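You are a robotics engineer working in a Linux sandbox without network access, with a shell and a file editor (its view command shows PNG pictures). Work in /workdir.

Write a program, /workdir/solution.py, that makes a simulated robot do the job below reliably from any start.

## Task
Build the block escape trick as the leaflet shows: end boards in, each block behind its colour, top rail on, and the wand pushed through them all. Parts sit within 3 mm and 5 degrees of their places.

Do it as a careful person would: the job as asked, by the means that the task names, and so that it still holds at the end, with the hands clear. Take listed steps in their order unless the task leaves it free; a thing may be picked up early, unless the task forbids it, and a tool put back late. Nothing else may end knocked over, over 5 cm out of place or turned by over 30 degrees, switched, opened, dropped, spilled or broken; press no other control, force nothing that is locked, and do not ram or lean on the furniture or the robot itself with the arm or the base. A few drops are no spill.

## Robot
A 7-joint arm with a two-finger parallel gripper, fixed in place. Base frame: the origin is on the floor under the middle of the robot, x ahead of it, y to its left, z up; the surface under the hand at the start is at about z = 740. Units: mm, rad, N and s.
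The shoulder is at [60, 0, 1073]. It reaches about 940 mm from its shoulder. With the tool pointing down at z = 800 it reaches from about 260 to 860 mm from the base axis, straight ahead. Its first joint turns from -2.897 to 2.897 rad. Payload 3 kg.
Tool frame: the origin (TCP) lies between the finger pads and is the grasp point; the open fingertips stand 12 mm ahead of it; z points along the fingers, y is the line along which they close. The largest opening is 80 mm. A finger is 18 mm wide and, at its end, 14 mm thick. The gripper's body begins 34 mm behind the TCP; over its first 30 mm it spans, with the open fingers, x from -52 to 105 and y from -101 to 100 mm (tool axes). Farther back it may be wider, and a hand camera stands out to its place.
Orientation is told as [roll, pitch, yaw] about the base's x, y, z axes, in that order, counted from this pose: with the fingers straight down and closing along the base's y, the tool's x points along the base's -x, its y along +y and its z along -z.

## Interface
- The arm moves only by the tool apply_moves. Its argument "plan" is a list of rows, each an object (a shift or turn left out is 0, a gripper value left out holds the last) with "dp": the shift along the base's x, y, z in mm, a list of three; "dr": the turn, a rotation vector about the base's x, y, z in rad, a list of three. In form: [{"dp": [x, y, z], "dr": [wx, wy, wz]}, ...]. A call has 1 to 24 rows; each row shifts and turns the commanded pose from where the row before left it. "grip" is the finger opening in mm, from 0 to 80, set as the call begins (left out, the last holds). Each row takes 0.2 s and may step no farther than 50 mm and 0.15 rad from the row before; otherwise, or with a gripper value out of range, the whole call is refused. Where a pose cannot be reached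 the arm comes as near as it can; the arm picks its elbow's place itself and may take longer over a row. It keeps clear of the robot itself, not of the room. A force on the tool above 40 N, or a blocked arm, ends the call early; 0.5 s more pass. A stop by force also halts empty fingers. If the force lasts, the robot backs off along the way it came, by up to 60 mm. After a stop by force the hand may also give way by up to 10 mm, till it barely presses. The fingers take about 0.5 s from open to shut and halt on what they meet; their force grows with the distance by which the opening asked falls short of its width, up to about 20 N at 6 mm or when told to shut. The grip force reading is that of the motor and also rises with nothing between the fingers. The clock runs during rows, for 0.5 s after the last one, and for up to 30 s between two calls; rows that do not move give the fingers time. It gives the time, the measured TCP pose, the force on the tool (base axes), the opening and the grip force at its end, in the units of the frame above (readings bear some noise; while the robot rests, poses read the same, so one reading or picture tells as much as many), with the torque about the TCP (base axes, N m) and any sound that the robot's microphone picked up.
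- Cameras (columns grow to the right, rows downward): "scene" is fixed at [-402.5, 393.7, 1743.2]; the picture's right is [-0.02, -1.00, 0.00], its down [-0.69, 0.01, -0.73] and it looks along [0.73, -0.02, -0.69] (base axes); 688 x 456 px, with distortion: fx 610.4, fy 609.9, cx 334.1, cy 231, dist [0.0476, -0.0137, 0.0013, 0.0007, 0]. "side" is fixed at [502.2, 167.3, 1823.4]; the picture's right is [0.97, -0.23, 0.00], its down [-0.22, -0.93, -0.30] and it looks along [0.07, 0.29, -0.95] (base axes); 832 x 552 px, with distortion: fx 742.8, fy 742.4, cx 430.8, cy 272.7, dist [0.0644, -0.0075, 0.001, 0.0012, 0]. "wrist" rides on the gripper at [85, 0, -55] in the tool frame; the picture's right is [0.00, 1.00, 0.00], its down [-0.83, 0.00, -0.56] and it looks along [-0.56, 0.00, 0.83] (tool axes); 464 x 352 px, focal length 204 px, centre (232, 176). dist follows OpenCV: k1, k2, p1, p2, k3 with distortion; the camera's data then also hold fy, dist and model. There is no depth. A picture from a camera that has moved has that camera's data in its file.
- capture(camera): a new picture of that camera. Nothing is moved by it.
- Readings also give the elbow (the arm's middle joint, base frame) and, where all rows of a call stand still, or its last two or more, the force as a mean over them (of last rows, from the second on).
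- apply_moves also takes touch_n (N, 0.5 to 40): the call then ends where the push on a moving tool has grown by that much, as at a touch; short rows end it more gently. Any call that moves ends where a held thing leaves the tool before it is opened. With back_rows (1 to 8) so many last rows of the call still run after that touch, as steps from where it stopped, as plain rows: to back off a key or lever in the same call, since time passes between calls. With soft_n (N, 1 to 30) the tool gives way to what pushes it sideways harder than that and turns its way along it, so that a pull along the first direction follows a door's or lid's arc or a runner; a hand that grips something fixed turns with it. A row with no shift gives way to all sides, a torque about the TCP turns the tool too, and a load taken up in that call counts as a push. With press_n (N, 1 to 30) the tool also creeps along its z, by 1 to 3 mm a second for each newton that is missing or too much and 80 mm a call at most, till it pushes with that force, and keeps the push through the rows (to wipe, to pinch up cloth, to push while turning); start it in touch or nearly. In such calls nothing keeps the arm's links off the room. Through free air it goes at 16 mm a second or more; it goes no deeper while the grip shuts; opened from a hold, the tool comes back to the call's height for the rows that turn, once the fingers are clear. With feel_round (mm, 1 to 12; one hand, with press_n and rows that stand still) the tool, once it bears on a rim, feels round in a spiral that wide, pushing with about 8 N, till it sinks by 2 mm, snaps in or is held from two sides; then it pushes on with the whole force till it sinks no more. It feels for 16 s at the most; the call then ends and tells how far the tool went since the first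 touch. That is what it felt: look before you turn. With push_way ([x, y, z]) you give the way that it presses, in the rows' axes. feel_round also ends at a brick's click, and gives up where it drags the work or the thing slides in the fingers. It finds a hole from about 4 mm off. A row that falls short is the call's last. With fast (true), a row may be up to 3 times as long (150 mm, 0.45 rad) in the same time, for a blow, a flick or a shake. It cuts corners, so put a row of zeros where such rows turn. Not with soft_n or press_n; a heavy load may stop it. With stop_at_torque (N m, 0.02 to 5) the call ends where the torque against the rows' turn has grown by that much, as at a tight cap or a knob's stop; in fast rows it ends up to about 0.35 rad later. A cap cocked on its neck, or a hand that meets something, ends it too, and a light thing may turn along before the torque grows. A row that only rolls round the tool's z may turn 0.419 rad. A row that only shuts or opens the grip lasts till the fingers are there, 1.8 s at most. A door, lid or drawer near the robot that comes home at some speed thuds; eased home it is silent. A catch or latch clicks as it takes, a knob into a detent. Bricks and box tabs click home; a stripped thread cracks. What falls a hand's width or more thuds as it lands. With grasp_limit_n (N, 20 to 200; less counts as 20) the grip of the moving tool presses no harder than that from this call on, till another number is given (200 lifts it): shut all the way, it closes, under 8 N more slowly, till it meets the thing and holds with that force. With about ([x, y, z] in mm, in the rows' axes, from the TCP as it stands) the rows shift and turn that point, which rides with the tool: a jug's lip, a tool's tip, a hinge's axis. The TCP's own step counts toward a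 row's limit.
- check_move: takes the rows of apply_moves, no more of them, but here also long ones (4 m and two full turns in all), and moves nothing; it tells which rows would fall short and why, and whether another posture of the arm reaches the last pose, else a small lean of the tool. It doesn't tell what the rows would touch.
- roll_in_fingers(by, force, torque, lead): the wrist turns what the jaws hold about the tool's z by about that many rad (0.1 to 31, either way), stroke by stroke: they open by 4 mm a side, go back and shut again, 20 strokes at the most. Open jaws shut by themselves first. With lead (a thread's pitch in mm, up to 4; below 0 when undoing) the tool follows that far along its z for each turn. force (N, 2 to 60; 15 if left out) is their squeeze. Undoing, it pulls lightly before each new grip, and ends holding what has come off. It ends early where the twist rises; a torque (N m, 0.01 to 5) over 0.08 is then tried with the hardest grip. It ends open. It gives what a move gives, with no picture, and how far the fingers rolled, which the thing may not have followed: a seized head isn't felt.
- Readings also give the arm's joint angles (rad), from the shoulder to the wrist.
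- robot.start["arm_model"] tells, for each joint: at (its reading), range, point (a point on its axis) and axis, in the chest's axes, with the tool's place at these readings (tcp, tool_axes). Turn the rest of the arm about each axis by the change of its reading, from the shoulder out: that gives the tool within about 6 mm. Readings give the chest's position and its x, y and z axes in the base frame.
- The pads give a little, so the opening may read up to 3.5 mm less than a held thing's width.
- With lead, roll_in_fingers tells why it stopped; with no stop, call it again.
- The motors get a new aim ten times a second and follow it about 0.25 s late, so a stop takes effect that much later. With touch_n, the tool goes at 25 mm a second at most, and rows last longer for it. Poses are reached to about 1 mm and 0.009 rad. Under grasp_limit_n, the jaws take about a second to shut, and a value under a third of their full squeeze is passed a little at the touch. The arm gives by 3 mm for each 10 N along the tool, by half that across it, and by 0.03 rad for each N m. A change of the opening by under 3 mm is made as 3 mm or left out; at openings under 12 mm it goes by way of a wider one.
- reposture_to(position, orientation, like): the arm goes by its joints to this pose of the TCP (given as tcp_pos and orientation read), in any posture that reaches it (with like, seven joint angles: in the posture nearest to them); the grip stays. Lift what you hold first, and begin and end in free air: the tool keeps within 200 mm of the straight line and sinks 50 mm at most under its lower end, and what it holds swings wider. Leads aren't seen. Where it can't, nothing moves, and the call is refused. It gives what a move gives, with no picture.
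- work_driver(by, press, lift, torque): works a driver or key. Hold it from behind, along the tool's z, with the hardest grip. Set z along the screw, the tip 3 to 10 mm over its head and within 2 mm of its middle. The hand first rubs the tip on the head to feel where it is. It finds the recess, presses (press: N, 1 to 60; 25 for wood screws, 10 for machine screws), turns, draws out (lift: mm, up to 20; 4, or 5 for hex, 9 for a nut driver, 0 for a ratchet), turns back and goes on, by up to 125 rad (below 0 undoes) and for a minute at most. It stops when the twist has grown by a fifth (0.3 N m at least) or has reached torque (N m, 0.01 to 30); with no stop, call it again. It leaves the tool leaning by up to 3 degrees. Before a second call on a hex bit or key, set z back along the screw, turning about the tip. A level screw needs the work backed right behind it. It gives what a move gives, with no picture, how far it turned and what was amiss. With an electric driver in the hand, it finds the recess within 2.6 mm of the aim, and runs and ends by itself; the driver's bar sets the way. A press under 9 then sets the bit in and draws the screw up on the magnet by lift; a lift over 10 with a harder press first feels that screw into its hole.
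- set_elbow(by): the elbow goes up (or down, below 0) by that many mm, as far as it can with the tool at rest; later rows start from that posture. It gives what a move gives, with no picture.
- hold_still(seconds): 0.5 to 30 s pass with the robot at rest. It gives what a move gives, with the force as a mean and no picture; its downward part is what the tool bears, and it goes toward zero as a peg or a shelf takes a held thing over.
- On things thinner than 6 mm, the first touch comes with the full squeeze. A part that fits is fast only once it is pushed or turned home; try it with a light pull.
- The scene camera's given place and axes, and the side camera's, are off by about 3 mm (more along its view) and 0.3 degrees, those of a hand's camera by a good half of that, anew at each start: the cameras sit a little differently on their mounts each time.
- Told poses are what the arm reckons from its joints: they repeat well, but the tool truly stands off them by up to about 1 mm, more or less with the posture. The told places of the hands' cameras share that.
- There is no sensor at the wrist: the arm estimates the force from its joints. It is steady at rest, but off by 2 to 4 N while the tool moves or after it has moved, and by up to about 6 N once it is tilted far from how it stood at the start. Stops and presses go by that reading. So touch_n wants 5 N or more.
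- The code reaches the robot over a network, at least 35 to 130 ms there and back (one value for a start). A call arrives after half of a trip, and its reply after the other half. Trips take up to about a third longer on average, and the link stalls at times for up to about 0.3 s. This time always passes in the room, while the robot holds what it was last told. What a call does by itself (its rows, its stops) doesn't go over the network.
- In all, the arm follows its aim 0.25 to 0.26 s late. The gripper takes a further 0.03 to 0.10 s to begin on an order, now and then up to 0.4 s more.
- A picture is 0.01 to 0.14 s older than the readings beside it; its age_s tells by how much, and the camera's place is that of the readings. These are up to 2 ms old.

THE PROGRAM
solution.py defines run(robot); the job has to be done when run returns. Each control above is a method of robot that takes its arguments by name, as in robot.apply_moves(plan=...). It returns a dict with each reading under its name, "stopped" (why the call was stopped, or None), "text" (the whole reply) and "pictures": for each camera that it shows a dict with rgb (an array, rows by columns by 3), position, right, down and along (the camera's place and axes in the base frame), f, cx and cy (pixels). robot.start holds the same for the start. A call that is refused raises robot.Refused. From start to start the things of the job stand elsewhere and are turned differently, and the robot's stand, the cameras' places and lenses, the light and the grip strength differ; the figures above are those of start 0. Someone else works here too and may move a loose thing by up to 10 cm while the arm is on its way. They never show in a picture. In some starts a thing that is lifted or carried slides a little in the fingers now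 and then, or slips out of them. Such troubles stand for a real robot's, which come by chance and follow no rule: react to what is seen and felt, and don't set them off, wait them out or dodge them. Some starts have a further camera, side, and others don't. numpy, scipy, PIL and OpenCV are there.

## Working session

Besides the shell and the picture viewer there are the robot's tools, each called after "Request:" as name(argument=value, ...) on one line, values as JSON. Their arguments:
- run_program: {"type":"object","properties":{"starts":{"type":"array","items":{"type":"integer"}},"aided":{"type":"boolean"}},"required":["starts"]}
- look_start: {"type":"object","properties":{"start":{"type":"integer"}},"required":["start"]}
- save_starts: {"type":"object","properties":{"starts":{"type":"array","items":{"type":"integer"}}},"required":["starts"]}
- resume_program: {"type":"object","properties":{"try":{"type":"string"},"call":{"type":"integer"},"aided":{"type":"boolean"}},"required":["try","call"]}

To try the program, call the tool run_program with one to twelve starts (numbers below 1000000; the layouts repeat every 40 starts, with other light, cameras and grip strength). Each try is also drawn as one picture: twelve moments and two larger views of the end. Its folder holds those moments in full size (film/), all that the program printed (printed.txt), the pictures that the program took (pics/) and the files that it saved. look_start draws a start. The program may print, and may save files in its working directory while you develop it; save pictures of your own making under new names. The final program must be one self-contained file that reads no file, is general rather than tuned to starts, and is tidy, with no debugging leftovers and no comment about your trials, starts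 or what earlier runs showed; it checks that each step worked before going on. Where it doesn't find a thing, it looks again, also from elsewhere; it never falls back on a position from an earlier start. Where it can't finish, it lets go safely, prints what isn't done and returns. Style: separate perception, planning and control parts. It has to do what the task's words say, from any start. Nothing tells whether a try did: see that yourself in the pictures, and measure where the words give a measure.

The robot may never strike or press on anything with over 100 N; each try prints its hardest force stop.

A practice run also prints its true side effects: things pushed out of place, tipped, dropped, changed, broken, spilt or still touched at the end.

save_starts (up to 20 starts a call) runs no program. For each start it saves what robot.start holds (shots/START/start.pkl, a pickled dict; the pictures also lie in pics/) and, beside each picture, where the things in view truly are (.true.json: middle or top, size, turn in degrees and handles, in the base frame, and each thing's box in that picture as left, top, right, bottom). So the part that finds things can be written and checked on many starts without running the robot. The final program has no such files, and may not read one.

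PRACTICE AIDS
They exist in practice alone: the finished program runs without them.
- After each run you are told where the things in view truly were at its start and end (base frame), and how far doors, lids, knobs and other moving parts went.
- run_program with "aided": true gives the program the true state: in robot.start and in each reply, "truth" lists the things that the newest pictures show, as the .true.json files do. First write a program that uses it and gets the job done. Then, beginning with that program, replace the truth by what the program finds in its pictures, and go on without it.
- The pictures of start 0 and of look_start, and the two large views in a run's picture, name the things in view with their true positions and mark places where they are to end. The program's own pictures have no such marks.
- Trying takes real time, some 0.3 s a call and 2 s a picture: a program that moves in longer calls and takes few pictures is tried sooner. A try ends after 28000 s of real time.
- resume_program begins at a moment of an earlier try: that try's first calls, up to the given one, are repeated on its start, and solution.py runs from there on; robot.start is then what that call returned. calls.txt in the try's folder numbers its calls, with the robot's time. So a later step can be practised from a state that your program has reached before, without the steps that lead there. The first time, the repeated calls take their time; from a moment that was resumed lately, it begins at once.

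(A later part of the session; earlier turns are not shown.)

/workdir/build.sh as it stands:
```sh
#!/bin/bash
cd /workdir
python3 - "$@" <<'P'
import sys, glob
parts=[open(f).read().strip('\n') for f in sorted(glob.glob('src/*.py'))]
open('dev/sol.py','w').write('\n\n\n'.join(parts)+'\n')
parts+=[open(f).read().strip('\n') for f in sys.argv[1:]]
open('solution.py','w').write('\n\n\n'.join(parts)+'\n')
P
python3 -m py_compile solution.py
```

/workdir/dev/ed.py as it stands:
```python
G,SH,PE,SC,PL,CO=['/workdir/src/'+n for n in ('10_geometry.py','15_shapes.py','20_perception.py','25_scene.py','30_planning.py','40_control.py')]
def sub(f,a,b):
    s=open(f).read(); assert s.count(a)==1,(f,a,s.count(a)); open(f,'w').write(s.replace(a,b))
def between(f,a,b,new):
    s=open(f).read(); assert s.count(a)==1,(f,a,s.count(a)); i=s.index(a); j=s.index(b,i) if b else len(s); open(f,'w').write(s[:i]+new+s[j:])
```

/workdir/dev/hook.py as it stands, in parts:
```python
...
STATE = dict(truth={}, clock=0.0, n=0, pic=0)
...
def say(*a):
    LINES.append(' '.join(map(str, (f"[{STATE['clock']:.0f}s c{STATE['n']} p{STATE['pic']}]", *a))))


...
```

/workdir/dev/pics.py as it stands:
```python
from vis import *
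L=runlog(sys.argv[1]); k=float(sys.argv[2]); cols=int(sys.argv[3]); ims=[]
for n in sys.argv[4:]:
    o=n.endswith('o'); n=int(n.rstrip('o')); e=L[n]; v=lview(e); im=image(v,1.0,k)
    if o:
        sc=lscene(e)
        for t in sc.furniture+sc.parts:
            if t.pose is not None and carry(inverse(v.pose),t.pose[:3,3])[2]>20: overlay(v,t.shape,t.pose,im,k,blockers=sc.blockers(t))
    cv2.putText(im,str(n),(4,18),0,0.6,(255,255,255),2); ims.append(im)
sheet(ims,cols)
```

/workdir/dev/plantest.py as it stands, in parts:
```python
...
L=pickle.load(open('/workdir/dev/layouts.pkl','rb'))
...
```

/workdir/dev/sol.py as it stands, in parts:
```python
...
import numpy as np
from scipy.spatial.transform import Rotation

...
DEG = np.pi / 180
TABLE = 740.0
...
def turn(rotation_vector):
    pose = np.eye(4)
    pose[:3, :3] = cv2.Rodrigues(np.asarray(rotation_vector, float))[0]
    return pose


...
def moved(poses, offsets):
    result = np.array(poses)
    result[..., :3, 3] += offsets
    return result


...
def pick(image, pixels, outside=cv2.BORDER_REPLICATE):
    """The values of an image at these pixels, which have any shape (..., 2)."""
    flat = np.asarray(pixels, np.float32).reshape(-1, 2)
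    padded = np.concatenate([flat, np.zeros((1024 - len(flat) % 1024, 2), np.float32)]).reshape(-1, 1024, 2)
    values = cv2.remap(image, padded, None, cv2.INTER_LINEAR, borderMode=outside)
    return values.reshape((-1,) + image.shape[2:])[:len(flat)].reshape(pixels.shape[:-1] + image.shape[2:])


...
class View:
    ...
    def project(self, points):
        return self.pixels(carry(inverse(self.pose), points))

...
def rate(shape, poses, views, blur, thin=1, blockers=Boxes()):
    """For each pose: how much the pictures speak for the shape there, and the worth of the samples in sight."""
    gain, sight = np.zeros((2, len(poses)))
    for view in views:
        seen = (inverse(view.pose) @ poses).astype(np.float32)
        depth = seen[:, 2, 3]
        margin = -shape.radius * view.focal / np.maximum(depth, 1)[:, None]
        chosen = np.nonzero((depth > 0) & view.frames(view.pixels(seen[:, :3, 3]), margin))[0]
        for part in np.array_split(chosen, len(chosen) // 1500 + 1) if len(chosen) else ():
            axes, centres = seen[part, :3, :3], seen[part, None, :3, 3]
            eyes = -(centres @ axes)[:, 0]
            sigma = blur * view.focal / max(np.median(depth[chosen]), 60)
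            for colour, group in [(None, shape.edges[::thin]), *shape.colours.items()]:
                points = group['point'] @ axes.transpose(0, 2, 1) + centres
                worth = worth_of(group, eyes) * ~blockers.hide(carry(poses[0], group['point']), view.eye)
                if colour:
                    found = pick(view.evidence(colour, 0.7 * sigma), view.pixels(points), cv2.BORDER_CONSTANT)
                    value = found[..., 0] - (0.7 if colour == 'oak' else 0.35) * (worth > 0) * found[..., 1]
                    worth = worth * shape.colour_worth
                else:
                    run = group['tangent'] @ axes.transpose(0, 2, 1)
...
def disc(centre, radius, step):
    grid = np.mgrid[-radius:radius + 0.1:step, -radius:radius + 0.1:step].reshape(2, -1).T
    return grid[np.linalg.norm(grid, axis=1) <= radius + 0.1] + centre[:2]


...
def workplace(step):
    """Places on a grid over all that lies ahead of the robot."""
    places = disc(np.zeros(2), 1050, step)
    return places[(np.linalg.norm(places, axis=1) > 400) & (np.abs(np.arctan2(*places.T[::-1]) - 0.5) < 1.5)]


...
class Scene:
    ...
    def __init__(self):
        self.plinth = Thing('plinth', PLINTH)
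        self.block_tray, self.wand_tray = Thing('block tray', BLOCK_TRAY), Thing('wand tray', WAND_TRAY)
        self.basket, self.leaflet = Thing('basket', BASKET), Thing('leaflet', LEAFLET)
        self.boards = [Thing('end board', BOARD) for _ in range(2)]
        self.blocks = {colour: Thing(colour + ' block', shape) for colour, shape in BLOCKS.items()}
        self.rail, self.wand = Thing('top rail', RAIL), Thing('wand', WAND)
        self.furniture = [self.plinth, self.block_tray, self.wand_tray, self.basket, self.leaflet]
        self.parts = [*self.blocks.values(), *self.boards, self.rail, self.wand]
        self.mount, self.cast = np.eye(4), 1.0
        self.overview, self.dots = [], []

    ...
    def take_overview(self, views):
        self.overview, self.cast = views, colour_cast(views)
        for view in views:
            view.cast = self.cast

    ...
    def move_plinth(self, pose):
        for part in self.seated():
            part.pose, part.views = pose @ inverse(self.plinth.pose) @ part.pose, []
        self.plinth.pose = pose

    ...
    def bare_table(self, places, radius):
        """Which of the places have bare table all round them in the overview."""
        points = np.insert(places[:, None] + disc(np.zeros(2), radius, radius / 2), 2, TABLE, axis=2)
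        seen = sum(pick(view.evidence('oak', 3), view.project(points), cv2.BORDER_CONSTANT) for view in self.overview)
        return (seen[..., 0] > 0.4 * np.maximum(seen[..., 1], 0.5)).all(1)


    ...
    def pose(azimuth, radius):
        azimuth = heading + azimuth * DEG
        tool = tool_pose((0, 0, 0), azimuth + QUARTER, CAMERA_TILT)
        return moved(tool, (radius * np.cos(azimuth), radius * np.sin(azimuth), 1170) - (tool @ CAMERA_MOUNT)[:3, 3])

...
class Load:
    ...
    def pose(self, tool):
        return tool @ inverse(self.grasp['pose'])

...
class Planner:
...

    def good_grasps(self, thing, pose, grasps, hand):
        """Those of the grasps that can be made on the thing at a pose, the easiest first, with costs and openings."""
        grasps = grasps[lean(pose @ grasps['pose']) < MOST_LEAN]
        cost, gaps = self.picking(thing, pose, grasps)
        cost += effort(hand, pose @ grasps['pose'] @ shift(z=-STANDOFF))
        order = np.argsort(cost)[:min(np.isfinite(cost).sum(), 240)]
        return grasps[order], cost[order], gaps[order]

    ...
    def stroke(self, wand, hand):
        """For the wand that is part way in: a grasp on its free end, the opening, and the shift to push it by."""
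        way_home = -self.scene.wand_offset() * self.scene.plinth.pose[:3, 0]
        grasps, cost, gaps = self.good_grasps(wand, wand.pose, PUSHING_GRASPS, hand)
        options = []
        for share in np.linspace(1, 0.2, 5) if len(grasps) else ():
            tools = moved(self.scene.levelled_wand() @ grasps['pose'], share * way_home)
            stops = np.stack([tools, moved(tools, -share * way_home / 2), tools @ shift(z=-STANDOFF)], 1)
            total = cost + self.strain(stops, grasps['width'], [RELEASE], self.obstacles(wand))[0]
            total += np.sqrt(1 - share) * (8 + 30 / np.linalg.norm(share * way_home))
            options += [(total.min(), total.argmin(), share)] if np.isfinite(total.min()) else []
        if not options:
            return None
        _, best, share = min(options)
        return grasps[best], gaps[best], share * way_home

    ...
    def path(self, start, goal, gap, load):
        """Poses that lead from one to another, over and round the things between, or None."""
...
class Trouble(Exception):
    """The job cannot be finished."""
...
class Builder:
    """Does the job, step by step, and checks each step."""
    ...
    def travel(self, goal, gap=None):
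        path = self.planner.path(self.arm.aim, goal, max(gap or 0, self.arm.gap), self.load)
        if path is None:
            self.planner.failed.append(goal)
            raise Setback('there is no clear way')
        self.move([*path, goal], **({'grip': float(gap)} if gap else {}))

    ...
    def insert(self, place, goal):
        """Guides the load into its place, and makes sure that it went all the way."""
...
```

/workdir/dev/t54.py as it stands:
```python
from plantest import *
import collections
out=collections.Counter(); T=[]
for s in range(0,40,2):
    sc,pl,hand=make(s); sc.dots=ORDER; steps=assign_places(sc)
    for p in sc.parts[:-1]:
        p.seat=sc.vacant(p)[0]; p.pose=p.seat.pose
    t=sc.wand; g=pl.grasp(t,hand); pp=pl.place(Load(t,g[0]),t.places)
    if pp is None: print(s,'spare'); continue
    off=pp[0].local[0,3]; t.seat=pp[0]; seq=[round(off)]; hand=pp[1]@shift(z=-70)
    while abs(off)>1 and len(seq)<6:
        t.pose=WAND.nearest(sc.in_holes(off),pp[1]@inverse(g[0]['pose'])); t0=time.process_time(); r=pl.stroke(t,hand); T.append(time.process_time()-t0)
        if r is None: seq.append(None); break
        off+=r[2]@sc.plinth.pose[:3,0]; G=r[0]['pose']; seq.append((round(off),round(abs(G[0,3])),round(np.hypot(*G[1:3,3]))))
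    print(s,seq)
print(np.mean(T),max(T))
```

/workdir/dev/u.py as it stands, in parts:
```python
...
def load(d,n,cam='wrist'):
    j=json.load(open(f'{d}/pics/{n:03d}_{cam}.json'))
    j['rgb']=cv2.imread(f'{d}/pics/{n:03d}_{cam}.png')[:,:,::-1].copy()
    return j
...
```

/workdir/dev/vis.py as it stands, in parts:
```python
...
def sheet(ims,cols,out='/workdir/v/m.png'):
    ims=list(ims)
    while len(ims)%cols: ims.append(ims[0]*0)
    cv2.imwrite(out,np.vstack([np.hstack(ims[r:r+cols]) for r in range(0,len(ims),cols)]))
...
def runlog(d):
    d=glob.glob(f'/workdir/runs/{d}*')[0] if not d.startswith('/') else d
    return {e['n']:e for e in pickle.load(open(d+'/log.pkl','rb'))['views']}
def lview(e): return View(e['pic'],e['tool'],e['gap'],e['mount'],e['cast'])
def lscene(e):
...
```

```bash
cd /workdir && python3 - <<'P'
import sys; sys.path.insert(0,'dev')
from ed import *
sub(PL,"def good_grasps(self, thing, pose, grasps, hand):","def good_grasps(self, thing, pose, grasps, hand, most=240):")
sub(PL,"min(np.isfinite(cost).sum(), 240)]","min(np.isfinite(cost).sum(), most)]")
sub(PL,"PUSHING_GRASPS, hand)","PUSHING_GRASPS, hand, most=700)")
P
cat > dev/moved.py <<'P'
_fetch = Builder.fetch


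def fetch(self, thing, direct):
    STATE['fetches'] = STATE.get('fetches', 0) + 1
    k = STATE.setdefault('mode', int(round(self.arm.robot.start['tcp_pos'][1] * 10)) % 5)
    if STATE['fetches'] == 1:
        say('MODE', k)
    due = [STATE['fetches'] == 1, STATE['fetches'] == 4, thing.name == 'top rail', thing.name == 'wand', False][k]
    r = _fetch(self, thing, direct)
    if due and not STATE.get('moved'):
        STATE['moved'] = True
        a = self.scene.plinth.pose[0, 3]
        say('FORCED MOVE', thing.name)
        self.scene.move_plinth(moved(self.scene.plinth.pose @ turn(Z * 12 * DEG), 70 * np.array([np.cos(a), np.sin(a), 0])))
    if k == 4 and STATE['fetches'] == 3:
        say('FORCED TROUBLE')
        self.travel(moved(self.arm.aim, [-50, -50, 60]))
        raise Trouble('a test')
    return r


Builder.fetch = fetch
P
./build.sh dev/hook.py dev/moved.py; cd dev; python3 t54.py | cut -c1-70 | tr '\n' ';'; python3 - <<'P'
from plantest import *
print([(s,int(round(L[s][1]['tcp_pos'][1]*10))%5) for s in range(40)])
P
```

```text
0 [153, (0, 146, 8)];2 [93, (0, 147, 4)];4 [-153, (0, 146, 8)];6 [93, (0, 147, 4)];8 [153, (0, 146, 8)];10 [93, (0, 147, 4)];12 [153, (0, 146, 8)];14 [-183, (-110, 60, 1), (-22, 146, 1), (0, 147, 7)];16 [153, (0, 146, 8)];18 [93, (0, 147, 4)];20 [-93, (0, 147, 7)];22 [-153, (0, 147, 4)];24 [93, (0, 147, 4)];26 [153, (31, 143, 1), (0, 146, 8)];28 [-183, (-110, 60, 1), (-22, 146, 1), (0, 147, 7)];30 [93, (0, 147, 4)];32 [153, (0, 147, 4)];34 [153, (0, 146, 8)];36 [93, (0, 147, 7)];38 [183, (37, 139, 1), (0, 146, 8)];0.580833883076923 0.7448460180000005;[(0, 1), (1, 3), (2, 3), (3, 2), (4, 2), (5, 3), (6, 1), (7, 2), (8, 0), (9, 0), (10, 3), (11, 2), (12, 1), (13, 3), (14, 1), (15, 4), (16, 1), (17, 0), (18, 4), (19, 3), (20, 1), (21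, 2), (22, 0), (23, 1), (24, 1), (25, 1), (26, 3), (27, 4), (28, 2), (29, 3), (30, 3), (31, 4), (32, 3), (33, 1), (34, 0), (35, 0), (36, 4), (37, 0), (38, 3), (39, 2)]
```

Request:
run_program(starts=[134,148,158,155,135,121], aided=true)

```text
start 134: the program ran to its end; ended at 391 s after 228 calls; force stops 0; side effects: none; picture: runs/023_start134/film.png
truly, at the start (base frame, mm): weighted plinth middle [564.0, -81.0, 755.0], turned 5.0 degrees; green block middle [628.0, 173.0, 762.0], turned -99.0 degrees; red block middle [560.0, 111.0, 762.0], turned -88.0 degrees; yellow block middle [632.0, 239.0, 762.0], turned -178.0 degrees; purple block middle [568.0, 243.0, 762.0], turned -94.0 degrees; orange block middle [624.0, 107.0, 762.0], turned -4.0 degrees; blue block middle [564.0, 177.0, 762.0], turned -4.0 degrees; end board middle [697.0, 209.0, 774.0], turned -94.0 degrees; end board middle [692.0, 129.0, 774.0], turned -94.0 degrees; top rail middle [742.0, -390.0, 762.0], turned -90.0 degrees; black wand middle [692.0, -390.0, 762.0], turned -90.0 degrees; block tray middle [630.0, 173.0, 746.0], turned -94.0 degrees; wand tray middle [720.0, -390.0, 751.0], turned -90.0 degrees
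truly, at the end (base frame, mm): weighted plinth middle [564.0, -81.0, 755.0], turned 5.0 degrees; green block middle [475.0, -90.0, 781.0], turned -175.0 degrees; red block middle [510.0, -86.0, 781.0], turned -175.0 degrees; yellow block middle [546.0, -83.0, 781.0], turned -175.0 degrees; purple block middle [582.0, -79.0, 781.0], turned -174.0 degrees; orange block middle [618.0, -76.0, 781.0], turned 5.0 degrees; blue block middle [654.0, -73.0, 781.0], turned 5.0 degrees; end board middle [681.0, -70.0, 786.0], turned -175.0 degrees; end board middle [447.0, -92.0, 786.0], turned -175.0 degrees; top rail middle [564.0, -81.0, 807.0], turned 5.0 degrees; black wand middle [564.0, -81.0, 780.0], turned 5.0 degrees; block escape leaflet middle [897.0, -96.0, 873.0], turned -90.0 degrees; block tray middle [630.0, 173.0, 746.0], turned -94.0 degrees; wand tray middle [720.0, -390.0, 751.0], turned -90.0 degrees

start 148: the program ran to its end; ended at 944 s after 366 calls; force stops 2, the hardest at 42 N; side effects: escape wand is still touched; picture: runs/023_start148/film.png
truly, at the start (base frame, mm): weighted plinth middle [554.0, 111.0, 755.0], turned 24.0 degrees; green block middle [619.0, 351.0, 762.0], turned -99.0 degrees; red block middle [551.0, 289.0, 762.0], turned -88.0 degrees; yellow block middle [623.0, 417.0, 762.0], turned -178.0 degrees; purple block middle [559.0, 421.0, 762.0], turned -94.0 degrees; orange block middle [610.0, 270.0, 762.0], turned -128.0 degrees; blue block middle [540.0, 341.0, 762.0], turned -65.0 degrees; end board middle [688.0, 387.0, 774.0], turned -94.0 degrees; end board middle [683.0, 307.0, 774.0], turned -94.0 degrees; top rail middle [742.0, -190.0, 762.0], turned -90.0 degrees; black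 wand middle [692.0, -190.0, 762.0], turned -90.0 degrees; wand tray middle [720.0, -190.0, 751.0], turned -90.0 degrees
truly, at the end (base frame, mm): weighted plinth middle [554.0, 111.0, 755.0], turned 24.0 degrees; green block middle [471.0, 75.0, 781.0], turned -156.0 degrees; red block middle [505.0, 89.0, 781.0], turned -156.0 degrees; yellow block middle [537.0, 104.0, 781.0], turned -156.0 degrees; purple block middle [571.0, 118.0, 781.0], turned -156.0 degrees; orange block middle [604.0, 133.0, 781.0], turned -156.0 degrees; blue block middle [636.0, 148.0, 781.0], turned -156.0 degrees; end board middle [447.0, 63.0, 786.0], turned -156.0 degrees; end board middle [661.0, 159.0, 786.0], turned -156.0 degrees; top rail middle [554.0, 111.0, 807.0], turned 24.0 degrees; black wand middle [881.0, -174.0, 1008.0], turned 114.0 degrees; wand tray middle [720.0, -190.0, 751.0], turned -90.0 degrees; block escape leaflet middle [937.0, 141.0, 873.0], turned -91.0 degrees
Not finished: the wand was not found. Not in place: wand.

start 158: the program ran to its end; ended at 391 s after 223 calls; force stops 0; side effects: none; picture: runs/023_start158/film.png
truly, at the start (base frame, mm): weighted plinth middle [447.0, 397.0, 755.0], turned -154.0 degrees; green block middle [325.0, 616.0, 762.0], turned -48.0 degrees; red block middle [330.0, 525.0, 762.0], turned -37.0 degrees; yellow block middle [276.0, 661.0, 762.0], turned -127.0 degrees; purple block middle [233.0, 614.0, 762.0], turned -43.0 degrees; orange block middle [373.0, 572.0, 762.0], turned 47.0 degrees; blue block middle [281.0, 569.0, 762.0], turned 47.0 degrees; end board middle [340.0, 693.0, 774.0], turned -43.0 degrees; end board middle [399.0, 639.0, 774.0], turned -43.0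 degrees; top rail middle [800.0, 320.0, 762.0], turned -45.0 degrees; black wand middle [765.0, 284.0, 762.0], turned -45.0 degrees
truly, at the end (base frame, mm): weighted plinth middle [447.0, 397.0, 755.0], turned -154.0 degrees; green block middle [527.0, 437.0, 781.0], turned -154.0 degrees; red block middle [495.0, 421.0, 781.0], turned 27.0 degrees; yellow block middle [463.0, 405.0, 781.0], turned -153.0 degrees; purple block middle [431.0, 389.0, 781.0], turned 27.0 degrees; orange block middle [399.0, 373.0, 781.0], turned 27.0 degrees; blue block middle [367.0, 357.0, 781.0], turned 27.0 degrees; end board middle [342.0, 344.0, 786.0], turned 26.0 degrees; end board middle [552.0, 449.0, 786.0], turned 26.0 degrees; top rail middle [447.0, 397.0, 807.0], turned 26.0 degrees; black wand middle [448.0, 397.0, 780.0], turned 27.0 degrees; block escape leaflet middle [677.0, 663.0, 873.0], turned -47.0 degrees; wand tray middle [785.0, 304.0, 751.0], turned -45.0 degrees; block tray middle [326.0, 618.0, 746.0], turned -43.0 degrees

start 155: the program ran to its end; ended at 568 s after 304 calls; force stops 0; side effects: none; picture: runs/023_start155/film.png
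truly, at the start (base frame, mm): weighted plinth middle [516.0, 51.0, 755.0], turned 165.0 degrees; green block middle [628.0, 270.0, 762.0], turned -95.0 degrees; red block middle [579.0, 217.0, 762.0], turned -9.0 degrees; yellow block middle [628.0, 336.0, 762.0], turned -174.0 degrees; purple block middle [564.0, 336.0, 762.0], turned -90.0 degrees; orange block middle [628.0, 204.0, 762.0], turned 0.0 degrees; blue block middle [564.0, 270.0, 762.0], turned 0.0 degrees; end board middle [695.0, 310.0, 774.0], turned -90.0 degrees; end board middle [695.0, 230.0, 774.0], turned -90.0 degrees; top rail middle [737.0, -306.0, 762.0], turned -88.0 degrees; black wand middle [687.0, -308.0, 762.0], turned -88.0 degrees; block tray middle [630.0, 270.0, 746.0], turned -90.0 degrees; red t-shirt middle [644.0, 527.0, 790.0], its own corners (two of the hem, then the upper outer ends) [[601.0, 428.0, 746.0], [619.0, 460.0, 745.0], [684.0, 430.0, 774.0], [669.0, 430.0, 748.0]], the middle of its top edge [666.0, 585.0, 823.0], 12% lying open; washing basket middle [650.0, 530.0, 782.0], turned -180.0 degrees
truly, at the end (base frame, mm): weighted plinth middle [516.0, 51.0, 755.0], turned 165.0 degrees; green block middle [602.0, 28.0, 781.0], turned 165.0 degrees; red block middle [568.0, 37.0, 781.0], turned -15.0 degrees; yellow block middle [533.0, 47.0, 781.0], turned 165.0 degrees; purple block middle [498.0, 56.0, 781.0], turned 165.0 degrees; orange block middle [464.0, 65.0, 781.0], turned -15.0 degrees; blue block middle [429.0, 75.0, 781.0], turned -15.0 degrees; end board middle [402.0, 82.0, 786.0], turned -15.0 degrees; end board middle [629.0, 21.0, 786.0], turned 165.0 degrees; top rail middle [515.0, 52.0, 807.0], turned -15.0 degrees; black wand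 middle [516.0, 51.0, 780.0], turned 165.0 degrees; block escape leaflet middle [895.0, 30.0, 873.0], turned -90.0 degrees; block tray middle [630.0, 270.0, 746.0], turned -90.0 degrees; wand tray middle [716.0, -307.0, 751.0], turned -88.0 degrees

start 135: the program ran to its end; ended at 387 s after 215 calls; force stops 0; side effects: none; picture: runs/023_start135/film.png
truly, at the start (base frame, mm): weighted plinth middle [477.0, 423.0, 755.0], turned 157.0 degrees; green block middle [327.0, 691.0, 762.0], turned -44.0 degrees; red block middle [339.0, 600.0, 762.0], turned -33.0 degrees; yellow block middle [276.0, 733.0, 762.0], turned -123.0 degrees; purple block middle [236.0, 683.0, 762.0], turned -39.0 degrees; orange block middle [364.0, 652.0, 762.0], turned 106.0 degrees; blue block middle [287.0, 641.0, 762.0], turned 51.0 degrees; end board middle [338.0, 769.0, 774.0], turned -39.0 degrees; end board middle [401.0, 719.0, 774.0], turned -39.0 degrees; top rail middle [799.0, 390.0, 762.0], turned -47.0 degrees; black wand middle [763.0, 355.0, 762.0], turned -47.0 degrees; block tray middle [329.0, 693.0, 746.0], turned -39.0 degrees; wand tray middle [783.0, 375.0, 751.0], turned -47.0 degrees
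truly, at the end (base frame, mm): weighted plinth middle [478.0, 423.0, 755.0], turned 157.0 degrees; green block middle [561.0, 387.0, 781.0], turned -23.0 degrees; red block middle [527.0, 402.0, 781.0], turned -23.0 degrees; yellow block middle [494.0, 416.0, 781.0], turned 157.0 degrees; purple block middle [462.0, 430.0, 781.0], turned -23.0 degrees; orange block middle [428.0, 444.0, 781.0], turned 157.0 degrees; blue block middle [395.0, 458.0, 781.0], turned -23.0 degrees; end board middle [370.0, 469.0, 786.0], turned -23.0 degrees; end board middle [586.0, 377.0, 786.0], turned -23.0 degrees; top rail middle [478.0, 423.0, 807.0], turned -23.0 degrees; black wand middle [478.0, 423.0, 780.0], turned -23.0 degrees; block tray middle [329.0, 693.0, 746.0], turned -39.0 degrees; block escape leaflet middle [682.0, 725.0, 873.0], turned -45.0 degrees

start 121: the program ran to its end; ended at 611 s after 332 calls; force stops 0; side effects: none; picture: runs/023_start121/film.png
truly, at the start (base frame, mm): weighted plinth middle [539.0, -74.0, 755.0], turned 69.0 degrees; green block middle [608.0, 323.0, 762.0], turned -103.0 degrees; red block middle [535.0, 267.0, 762.0], turned -92.0 degrees; yellow block middle [618.0, 388.0, 762.0], turned 178.0 degrees; purple block middle [554.0, 397.0, 762.0], turned -98.0 degrees; orange block middle [599.0, 257.0, 762.0], turned -8.0 degrees; blue block middle [558.0, 317.0, 762.0], turned -91.0 degrees; end board middle [680.0, 353.0, 774.0], turned -98.0 degrees; end board middle [669.0, 273.0, 774.0], turned -98.0 degrees; top rail middle [742.0, -240.0, 762.0], turned -90.0 degrees; black wand middle [692.0, -240.0, 762.0], turned -90.0 degrees; block tray middle [610.0, 322.0, 746.0], turned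 -98.0 degrees; red t-shirt middle [644.0, 576.0, 790.0], its own corners (two of the hem, then the upper outer ends) [[601.0, 478.0, 746.0], [619.0, 510.0, 745.0], [684.0, 480.0, 774.0], [669.0, 480.0, 748.0]], the middle of its top edge [666.0, 634.0, 823.0], 12% lying open; washing basket middle [650.0, 580.0, 782.0], turned 180.0 degrees
truly, at the end (base frame, mm): weighted plinth middle [539.0, -74.0, 755.0], turned 69.0 degrees; green block middle [507.0, -159.0, 781.0], turned -111.0 degrees; red block middle [519.0, -124.0, 781.0], turned -111.0 degrees; yellow block middle [532.0, -91.0, 781.0], turned 69.0 degrees; purple block middle [546.0, -58.0, 781.0], turned -112.0 degrees; orange block middle [559.0, -25.0, 781.0], turned -112.0 degrees; blue block middle [572.0, 9.0, 781.0], turned -112.0 degrees; end board middle [582.0, 34.0, 786.0], turned -111.0 degrees; end board middle [497.0, -184.0, 786.0], turned -111.0 degrees; top rail middle [540.0, -75.0, 807.0], turned -111.0 degrees; black wand middle [540.0, -74.0, 780.0], turned 69.0 degrees; block tray middle [610.0, 322.0, 746.0], turned -98.0 degrees; block escape leaflet middle [899.0, 113.0, 873.0], turned -89.0 degrees; wand tray middle [720.0, -240.0, 751.0], turned -90.0 degrees
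```

```bash
cd /workdir && grep -h "MODE\|FORCED\|VERDICT" runs/023*/hook.txt | cut -c1-100; grep -n "SEIZE wand" runs/023_start148/hook.txt | head -2; awk '/SEIZE wand/{f=1} f' runs/023_start148/hook.txt | cut -c1-250 | head -40
```

```text
[57s c23 p10] MODE 3
[336s c189 p42] FORCED MOVE wand
[609s c331 p71] VERDICT n 10 worst 1.9 end board yaw 1 wand [ 0.4 -0.9  0. ]
[49s c21 p10] MODE 1
[136s c74 p20] FORCED MOVE red block
[390s c227 p52] VERDICT n 10 worst 1.3 green block yaw 1 wand [ 0. -0.  0.]
[52s c21 p10] MODE 0
[76s c28 p11] FORCED MOVE end board
[386s c214 p52] VERDICT n 10 worst 0.8 green block yaw 0 wand [ 0. -0.  0.]
[50s c21 p10] MODE 3
[294s c175 p42] FORCED MOVE wand
[935s c365 p131] VERDICT n 10 worst 490.0 black wand yaw 90 wand [ 182.8 -393.4  228. ]
[54s c22 p10] MODE 3
[438s c233 p52] FORCED MOVE wand
[566s c303 p68] VERDICT n 10 worst 1.4 top rail yaw 0 wand [-0.  0.  0.]
[51s c21 p10] MODE 1
[141s c73 p20] FORCED MOVE red block
[390s c222 p55] VERDICT n 10 worst 1.6 end board yaw 1 wand [-0.9  0.4  0. ]
107:[291s c173 p42] SEIZE wand w12 gap26 at [-29.3  -0.7   3.9] r668 tw-69 p-10 ro-10 read 10.6 off [-0.1 -0.   0.2] [-0.  -0.1 -0. ]
[291s c173 p42] SEIZE wand w12 gap26 at [-29.3  -0.7   3.9] r668 tw-69 p-10 ro-10 read 10.6 off [-0.1 -0.   0.2] [-0.  -0.1 -0. ]
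[294s c175 p42] FORCED MOVE wand
[299s c176 p42]    STOP stopped in row 23: the held thing left the tool; the commanded pose is now the measured one [] [382.1, 14.0, 783.7] [0.9, 1.9, 2.8] 0.0 [-0.162, 0.185, 0.295, 2.82, 1.211, 0.197, -1.682]
[300s c177 p42] SETBACK in move : the arm was stopped on its way 
[304s c179 p42] HUNT wand
[311s c183 p44]   plinth False [0. 0. 0.] [0. 0. 0.] q-0.20 err [41.1 57.7 -0.7] 11.9
[311s c183 p44] HUNT plinth
[318s c187 p46] locate plinth True [552.9 111.5 754.4] q158/0.36 err [-1.1  0.5 -0.6] 0.3
[318s c187 p46] locate wand False   
[330s c191 p48] locate wand False   
[342s c195 p50] locate wand False   
[355s c199 p52] locate wand True [568.3  -0.7 878. ] q56/0.31 err [ 65.3 233.3 -94. ] -47.9 tilt109
[362s c201 p53]   track wand False [-0.  0.  0.] [-0. -0. -0.] q-14/-0.07 err [  42.3   88.3 -160. ] -7.9 tilt108 
[369s c205 p55] locate wand False   
[387s c209 p57] locate wand False   
[406s c213 p59] locate wand False   
[422s c217 p61] locate wand False   
[440s c221 p63] locate wand False   
[456s c225 p65] locate wand False   
[474s c229 p67] locate wand False   
[495s c234 p69] locate wand False   
[511s c238 p71] locate wand False   
[532s c242 p72]    STOP stopped in row 11: the force on the tool passed its limit at 42 N (the readings are from after the stop); the commanded pose is now the measured one [] [423.3, -546.9, 981.1] [-0.9, 4.8, 1.4] 0.0 [-1.035, 0.447, 0.012, 1.676, 
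[532s c242 p72] SETBACK in move : the arm was stopped on its way 
[532s c242 p72] HUNT wand
[540s c246 p74]   plinth True [0.1 0.2 0.2] [-0.  0. -0.] q0.30 err [-1.   0.7 -0.4] 0.2
[540s c246 p74] locate wand False   
[555s c250 p76] locate wand False   
[570s c251 p76]    REBASE [ 0.4 -0.1  0.1] [-0.4 -0.1 -1.3]
[573s c254 p78] locate wand False   
[585s c258 p80] locate wand False   
[598s c262 p82] locate wand False   
[612s c266 p84] locate wand False   
[626s c270 p86] locate wand False   
[638s c274 p88] locate wand False   
[651s c278 p90] locate wand False   
[663s c282 p92] locate wand False   
[676s c286 p94] locate wand False   
[692s c291 p96] locate wand False   
[704s c295 p98] locate wand False   
```

```bash
cd /workdir/dev && python3 pics.py 023_start148 1.05 4 42 43 44 47 53 71 72 131; python3 - <<'P'
import pickle
L=pickle.load(open('../runs/023_start148/log.pkl','rb'))
for n,name,k,r in L['calls']:
    if 173<=n<=184: print(n,name,r['finger_gap'],r['grip_force'],r['tcp_pos'],r['force'],k.get('grip'),[l[:150] for l in r['text'].split('\n') if 'sound' in l or 'hear' in l])
for v in L['views']:
    if v['n'] in (43,44,47,53,71): print(v['n'],v['tool'][:3,3].round(),[(t['centre'],t.get('tilt')) for t in v['truth'] if t['name']=='black wand'])
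P
```

```text
173 apply_moves 10.6 21.7 [692.4, -214.4, 766.5] [1.0, -0.2, 0.4] 0.0 []
174 apply_moves 10.6 21.9 [692.2, -214.3, 781.7] [1.7, 1.4, 0.7] None []
175 apply_moves 10.6 22.3 [692.7, -214.4, 812.0] [0.6, 1.2, 1.8] None []
176 apply_moves 0.0 18.0 [382.1, 14.0, 783.7] [0.9, 1.9, 2.8] None []
177 apply_moves 0.0 18.1 [382.0, 14.0, 783.7] [1.0, 1.5, 2.4] 0.0 []
178 apply_moves 0.0 17.1 [382.0, 14.0, 783.7] [1.0, 1.6, 2.5] 0.0 []
179 apply_moves 0.0 17.3 [381.8, 13.4, 834.7] [0.2, -0.6, 1.6] None []
180 apply_moves 0.0 17.2 [355.7, -2.5, 1001.6] [1.1, 0.5, -0.1] None []
182 apply_moves 0.0 17.2 [359.6, -97.3, 983.4] [1.0, 1.6, -0.2] None []
184 apply_moves 0.0 17.2 [518.9, 111.6, 985.8] [1.5, -0.3, 1.0] None []
43 [ 356.   -2. 1002.] [([322.0, -2.0, 1010.0], 112)]
44 [360. -97. 983.] [([364.0, -133.0, 978.0], 108)]
47 [359. -97. 984.] [([363.0, -135.0, 976.0], 108)]
53 [ 544.  -48. 1049.] [([526.0, -89.0, 1038.0], 108)]
71 [562. 447. 984.] [([618.0, 435.0, 964.0], 109)]
```

View /workdir/v/m.png

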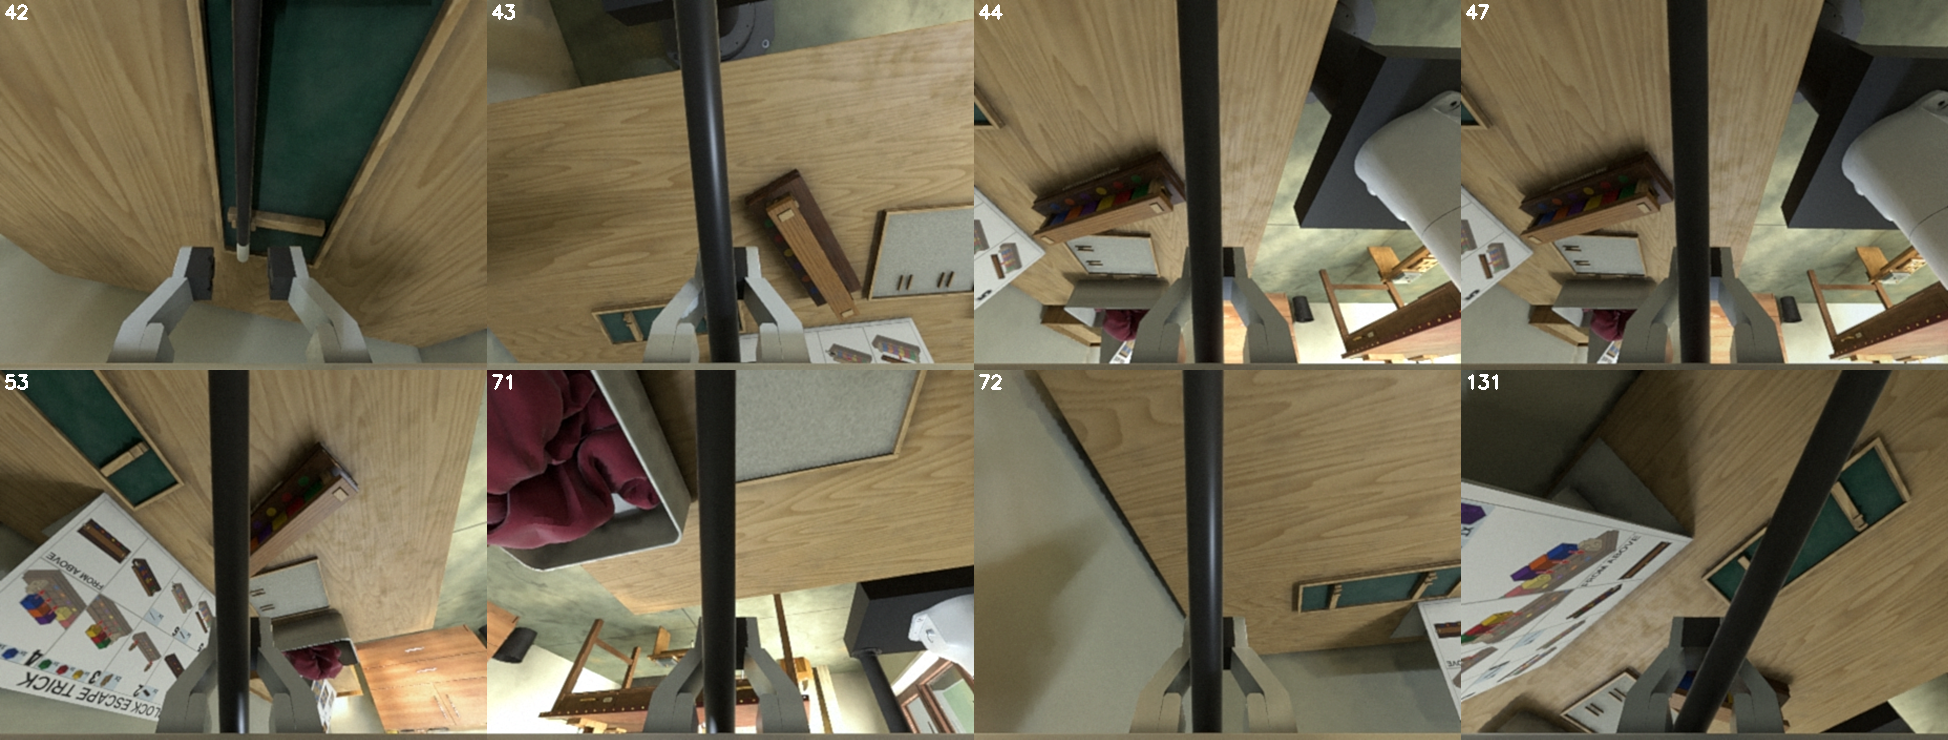

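```bash
cd /workdir && grep "STOP" runs/023_start148/hook.txt | cut -c1-330 | tail -2; ls shots | tr '\n' ' '; python3 - <<'P'
import cv2,glob,numpy as np
fs=[glob.glob(f'shots/{s}/pics/*scene.png') or glob.glob(f'shots/{s}/*scene.png') for s in (28,38,14,22,5,11)]
print(fs)
ims=[cv2.imread(f[0]) for f in fs if f]
ims=[cv2.resize(i,(660,440)) for i in ims]
cv2.imwrite('v/m.png',np.vstack([np.hstack(ims[:3]),np.hstack(ims[3:6])]))
P
```

```text
[532s c242 p72]    STOP stopped in row 11: the force on the tool passed its limit at 42 N (the readings are from after the stop); the commanded pose is now the measured one [] [423.3, -546.9, 981.1] [-0.9, 4.8, 1.4] 0.0 [-1.035, 0.447, 0.012, 1.676, 0.178, 1.087, -2.042]
[720s c299 p99]    STOP stopped in row 8: the force on the tool passed its limit at 42 N (the readings are from after the stop); the commanded pose is now the measured one [] [433.8, -540.4, 981.1] [-0.4, 3.0, 0.8] 0.0 [-0.747, 0.482, -0.307, 1.641, 0.326, 1.15, -2.19]
0 1 10 11 12 13 14 15 16 17 18 19 2 20 21 22 23 24 25 26 27 28 29 3 30 31 32 33 34 35 36 37 38 39 4 5 6 7 8 9 [['shots/28/pics/000_scene.png'], ['shots/38/pics/000_scene.png'], ['shots/14/pics/000_scene.png'], ['shots/22/pics/000_scene.png'], ['shots/5/pics/000_scene.png'], ['shots/11/pics/000_scene.png']]
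```

View /workdir/v/m.png

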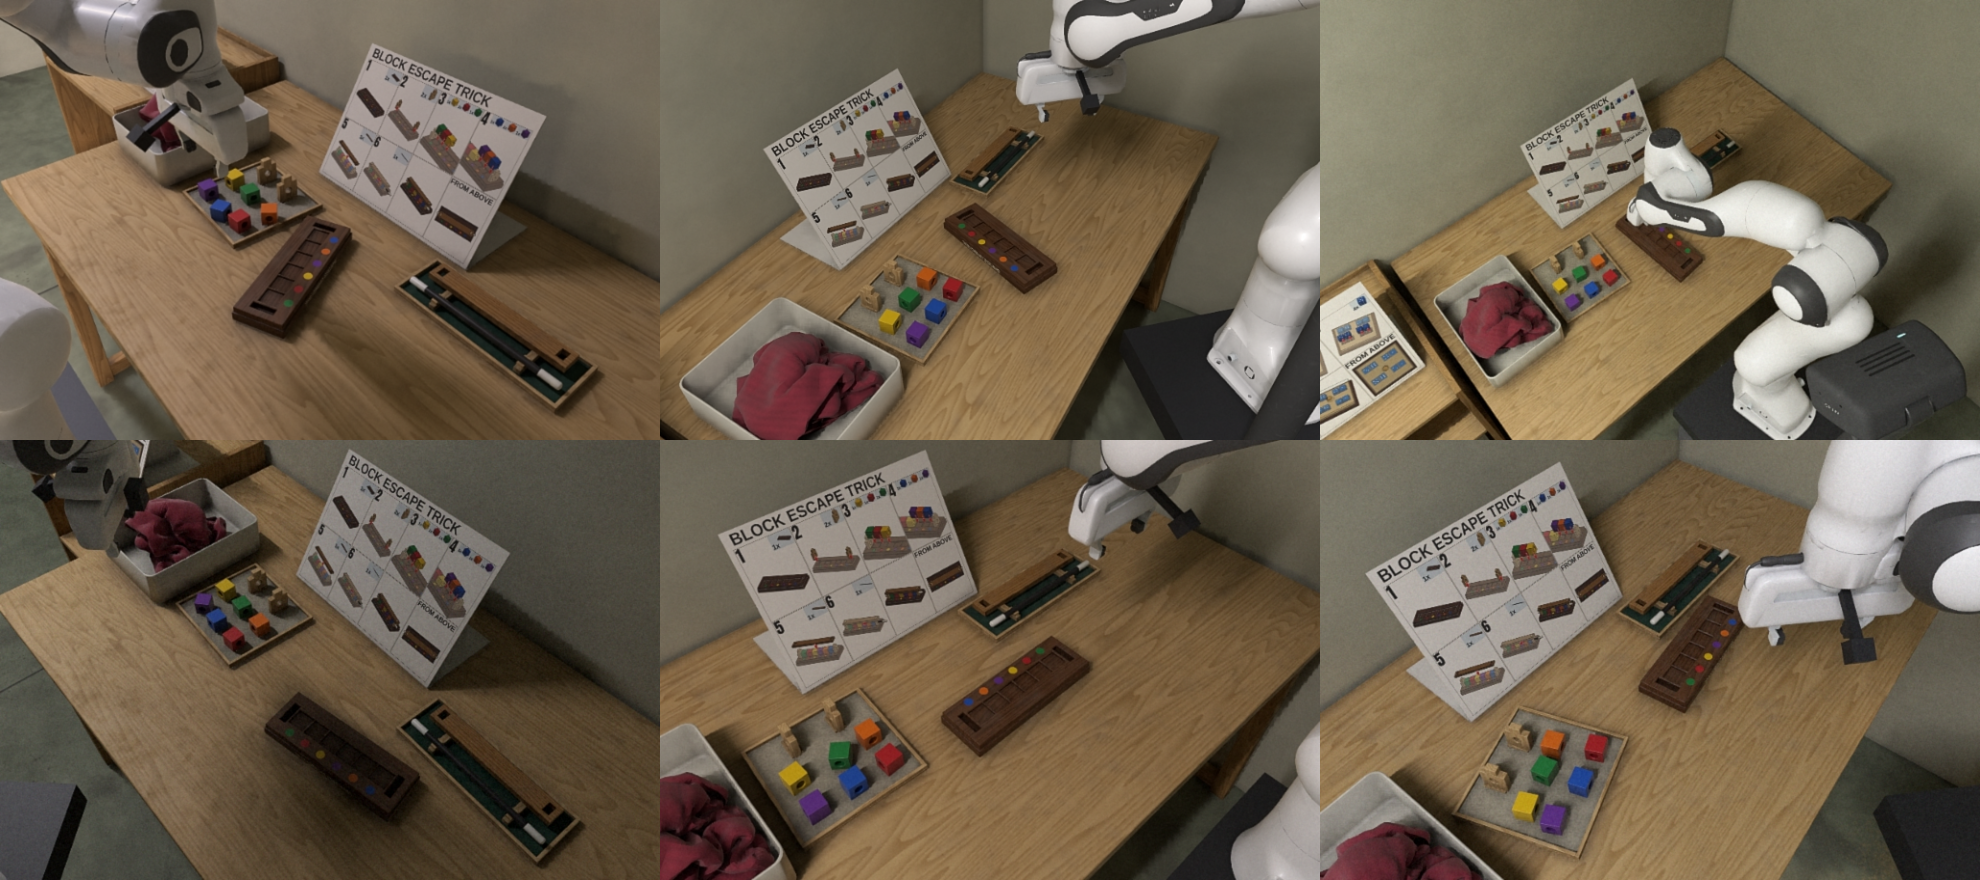

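```bash
cd /workdir && python3 - <<'P'
import sys; sys.path.insert(0,'dev')
from ed import *
sub(SC,'''        for view in views:
            view.cast = self.cast
''','''        for view in views:
            view.cast = self.cast
        places = workplace(40)
        known = np.concatenate([places[self.bare_table(places, 20)], disc(np.zeros(2), 500, 50)])
        self.open_space = ConvexHull(known).equations

    def from_walls(self, places):
        """How far places lie within the space over the table and round the robot; beyond it there may be walls."""
        return -(places @ self.open_space[:, :2].T + self.open_space[:, 2]).max(1)
''')
sub(SC,"self.overview, self.dots = [], []","self.overview, self.dots, self.open_space = [], [], None")
sub(G,"from scipy.spatial.transform import Rotation","from scipy.spatial import ConvexHull\nfrom scipy.spatial.transform import Rotation")
P
./build.sh dev/hook.py; cd dev; cat > t55.py <<'P'
from vis import *
ims=[]
for run in ('023_start148','023_start134','023_start158','023_start135','021_start102','022_start112','022_start116','022_start119'):
    L=runlog(run); sc=lscene(L[12]); views=[lview(L[n]) for n in (1,2,3,4)]; sc.take_overview(views)
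    g=np.stack(np.meshgrid(np.arange(-400,1300,4.),np.arange(-1000,1300,4.),indexing='ij'),-1)[::-1,::-1]
    pts=np.insert(g,2,TABLE,axis=2); acc=np.zeros(g.shape[:2]+(4,))
    for v in views: acc+=pick(np.dstack([v.light*v.free[...,None],v.free]),v.project(pts),cv2.BORDER_CONSTANT)
    im=np.clip((acc[...,:3]/np.maximum(acc[...,3:],1e-3))**(1/2.2)*255,0,255).astype(np.uint8)[:,:,::-1].copy()
    d=sc.from_walls(g.reshape(-1,2)).reshape(g.shape[:2]); im[np.abs(d)<4]=(0,255,255); im[np.abs(d-110)<3]=(255,255,0)
    for e in L.values():
        p=e['tool'][:2,3]; cv2.circle(im,(int((1300-p[1])/4),int((1300-p[0])/4)),2,(0,0,255),-1)
    cv2.putText(im,run,(4,18),0,0.6,(255,255,255),2); ims.append(cv2.resize(im,None,fx=0.87,fy=0.87))
sheet(ims,4)
P
python3 t55.py
```

```text
(no output)
```

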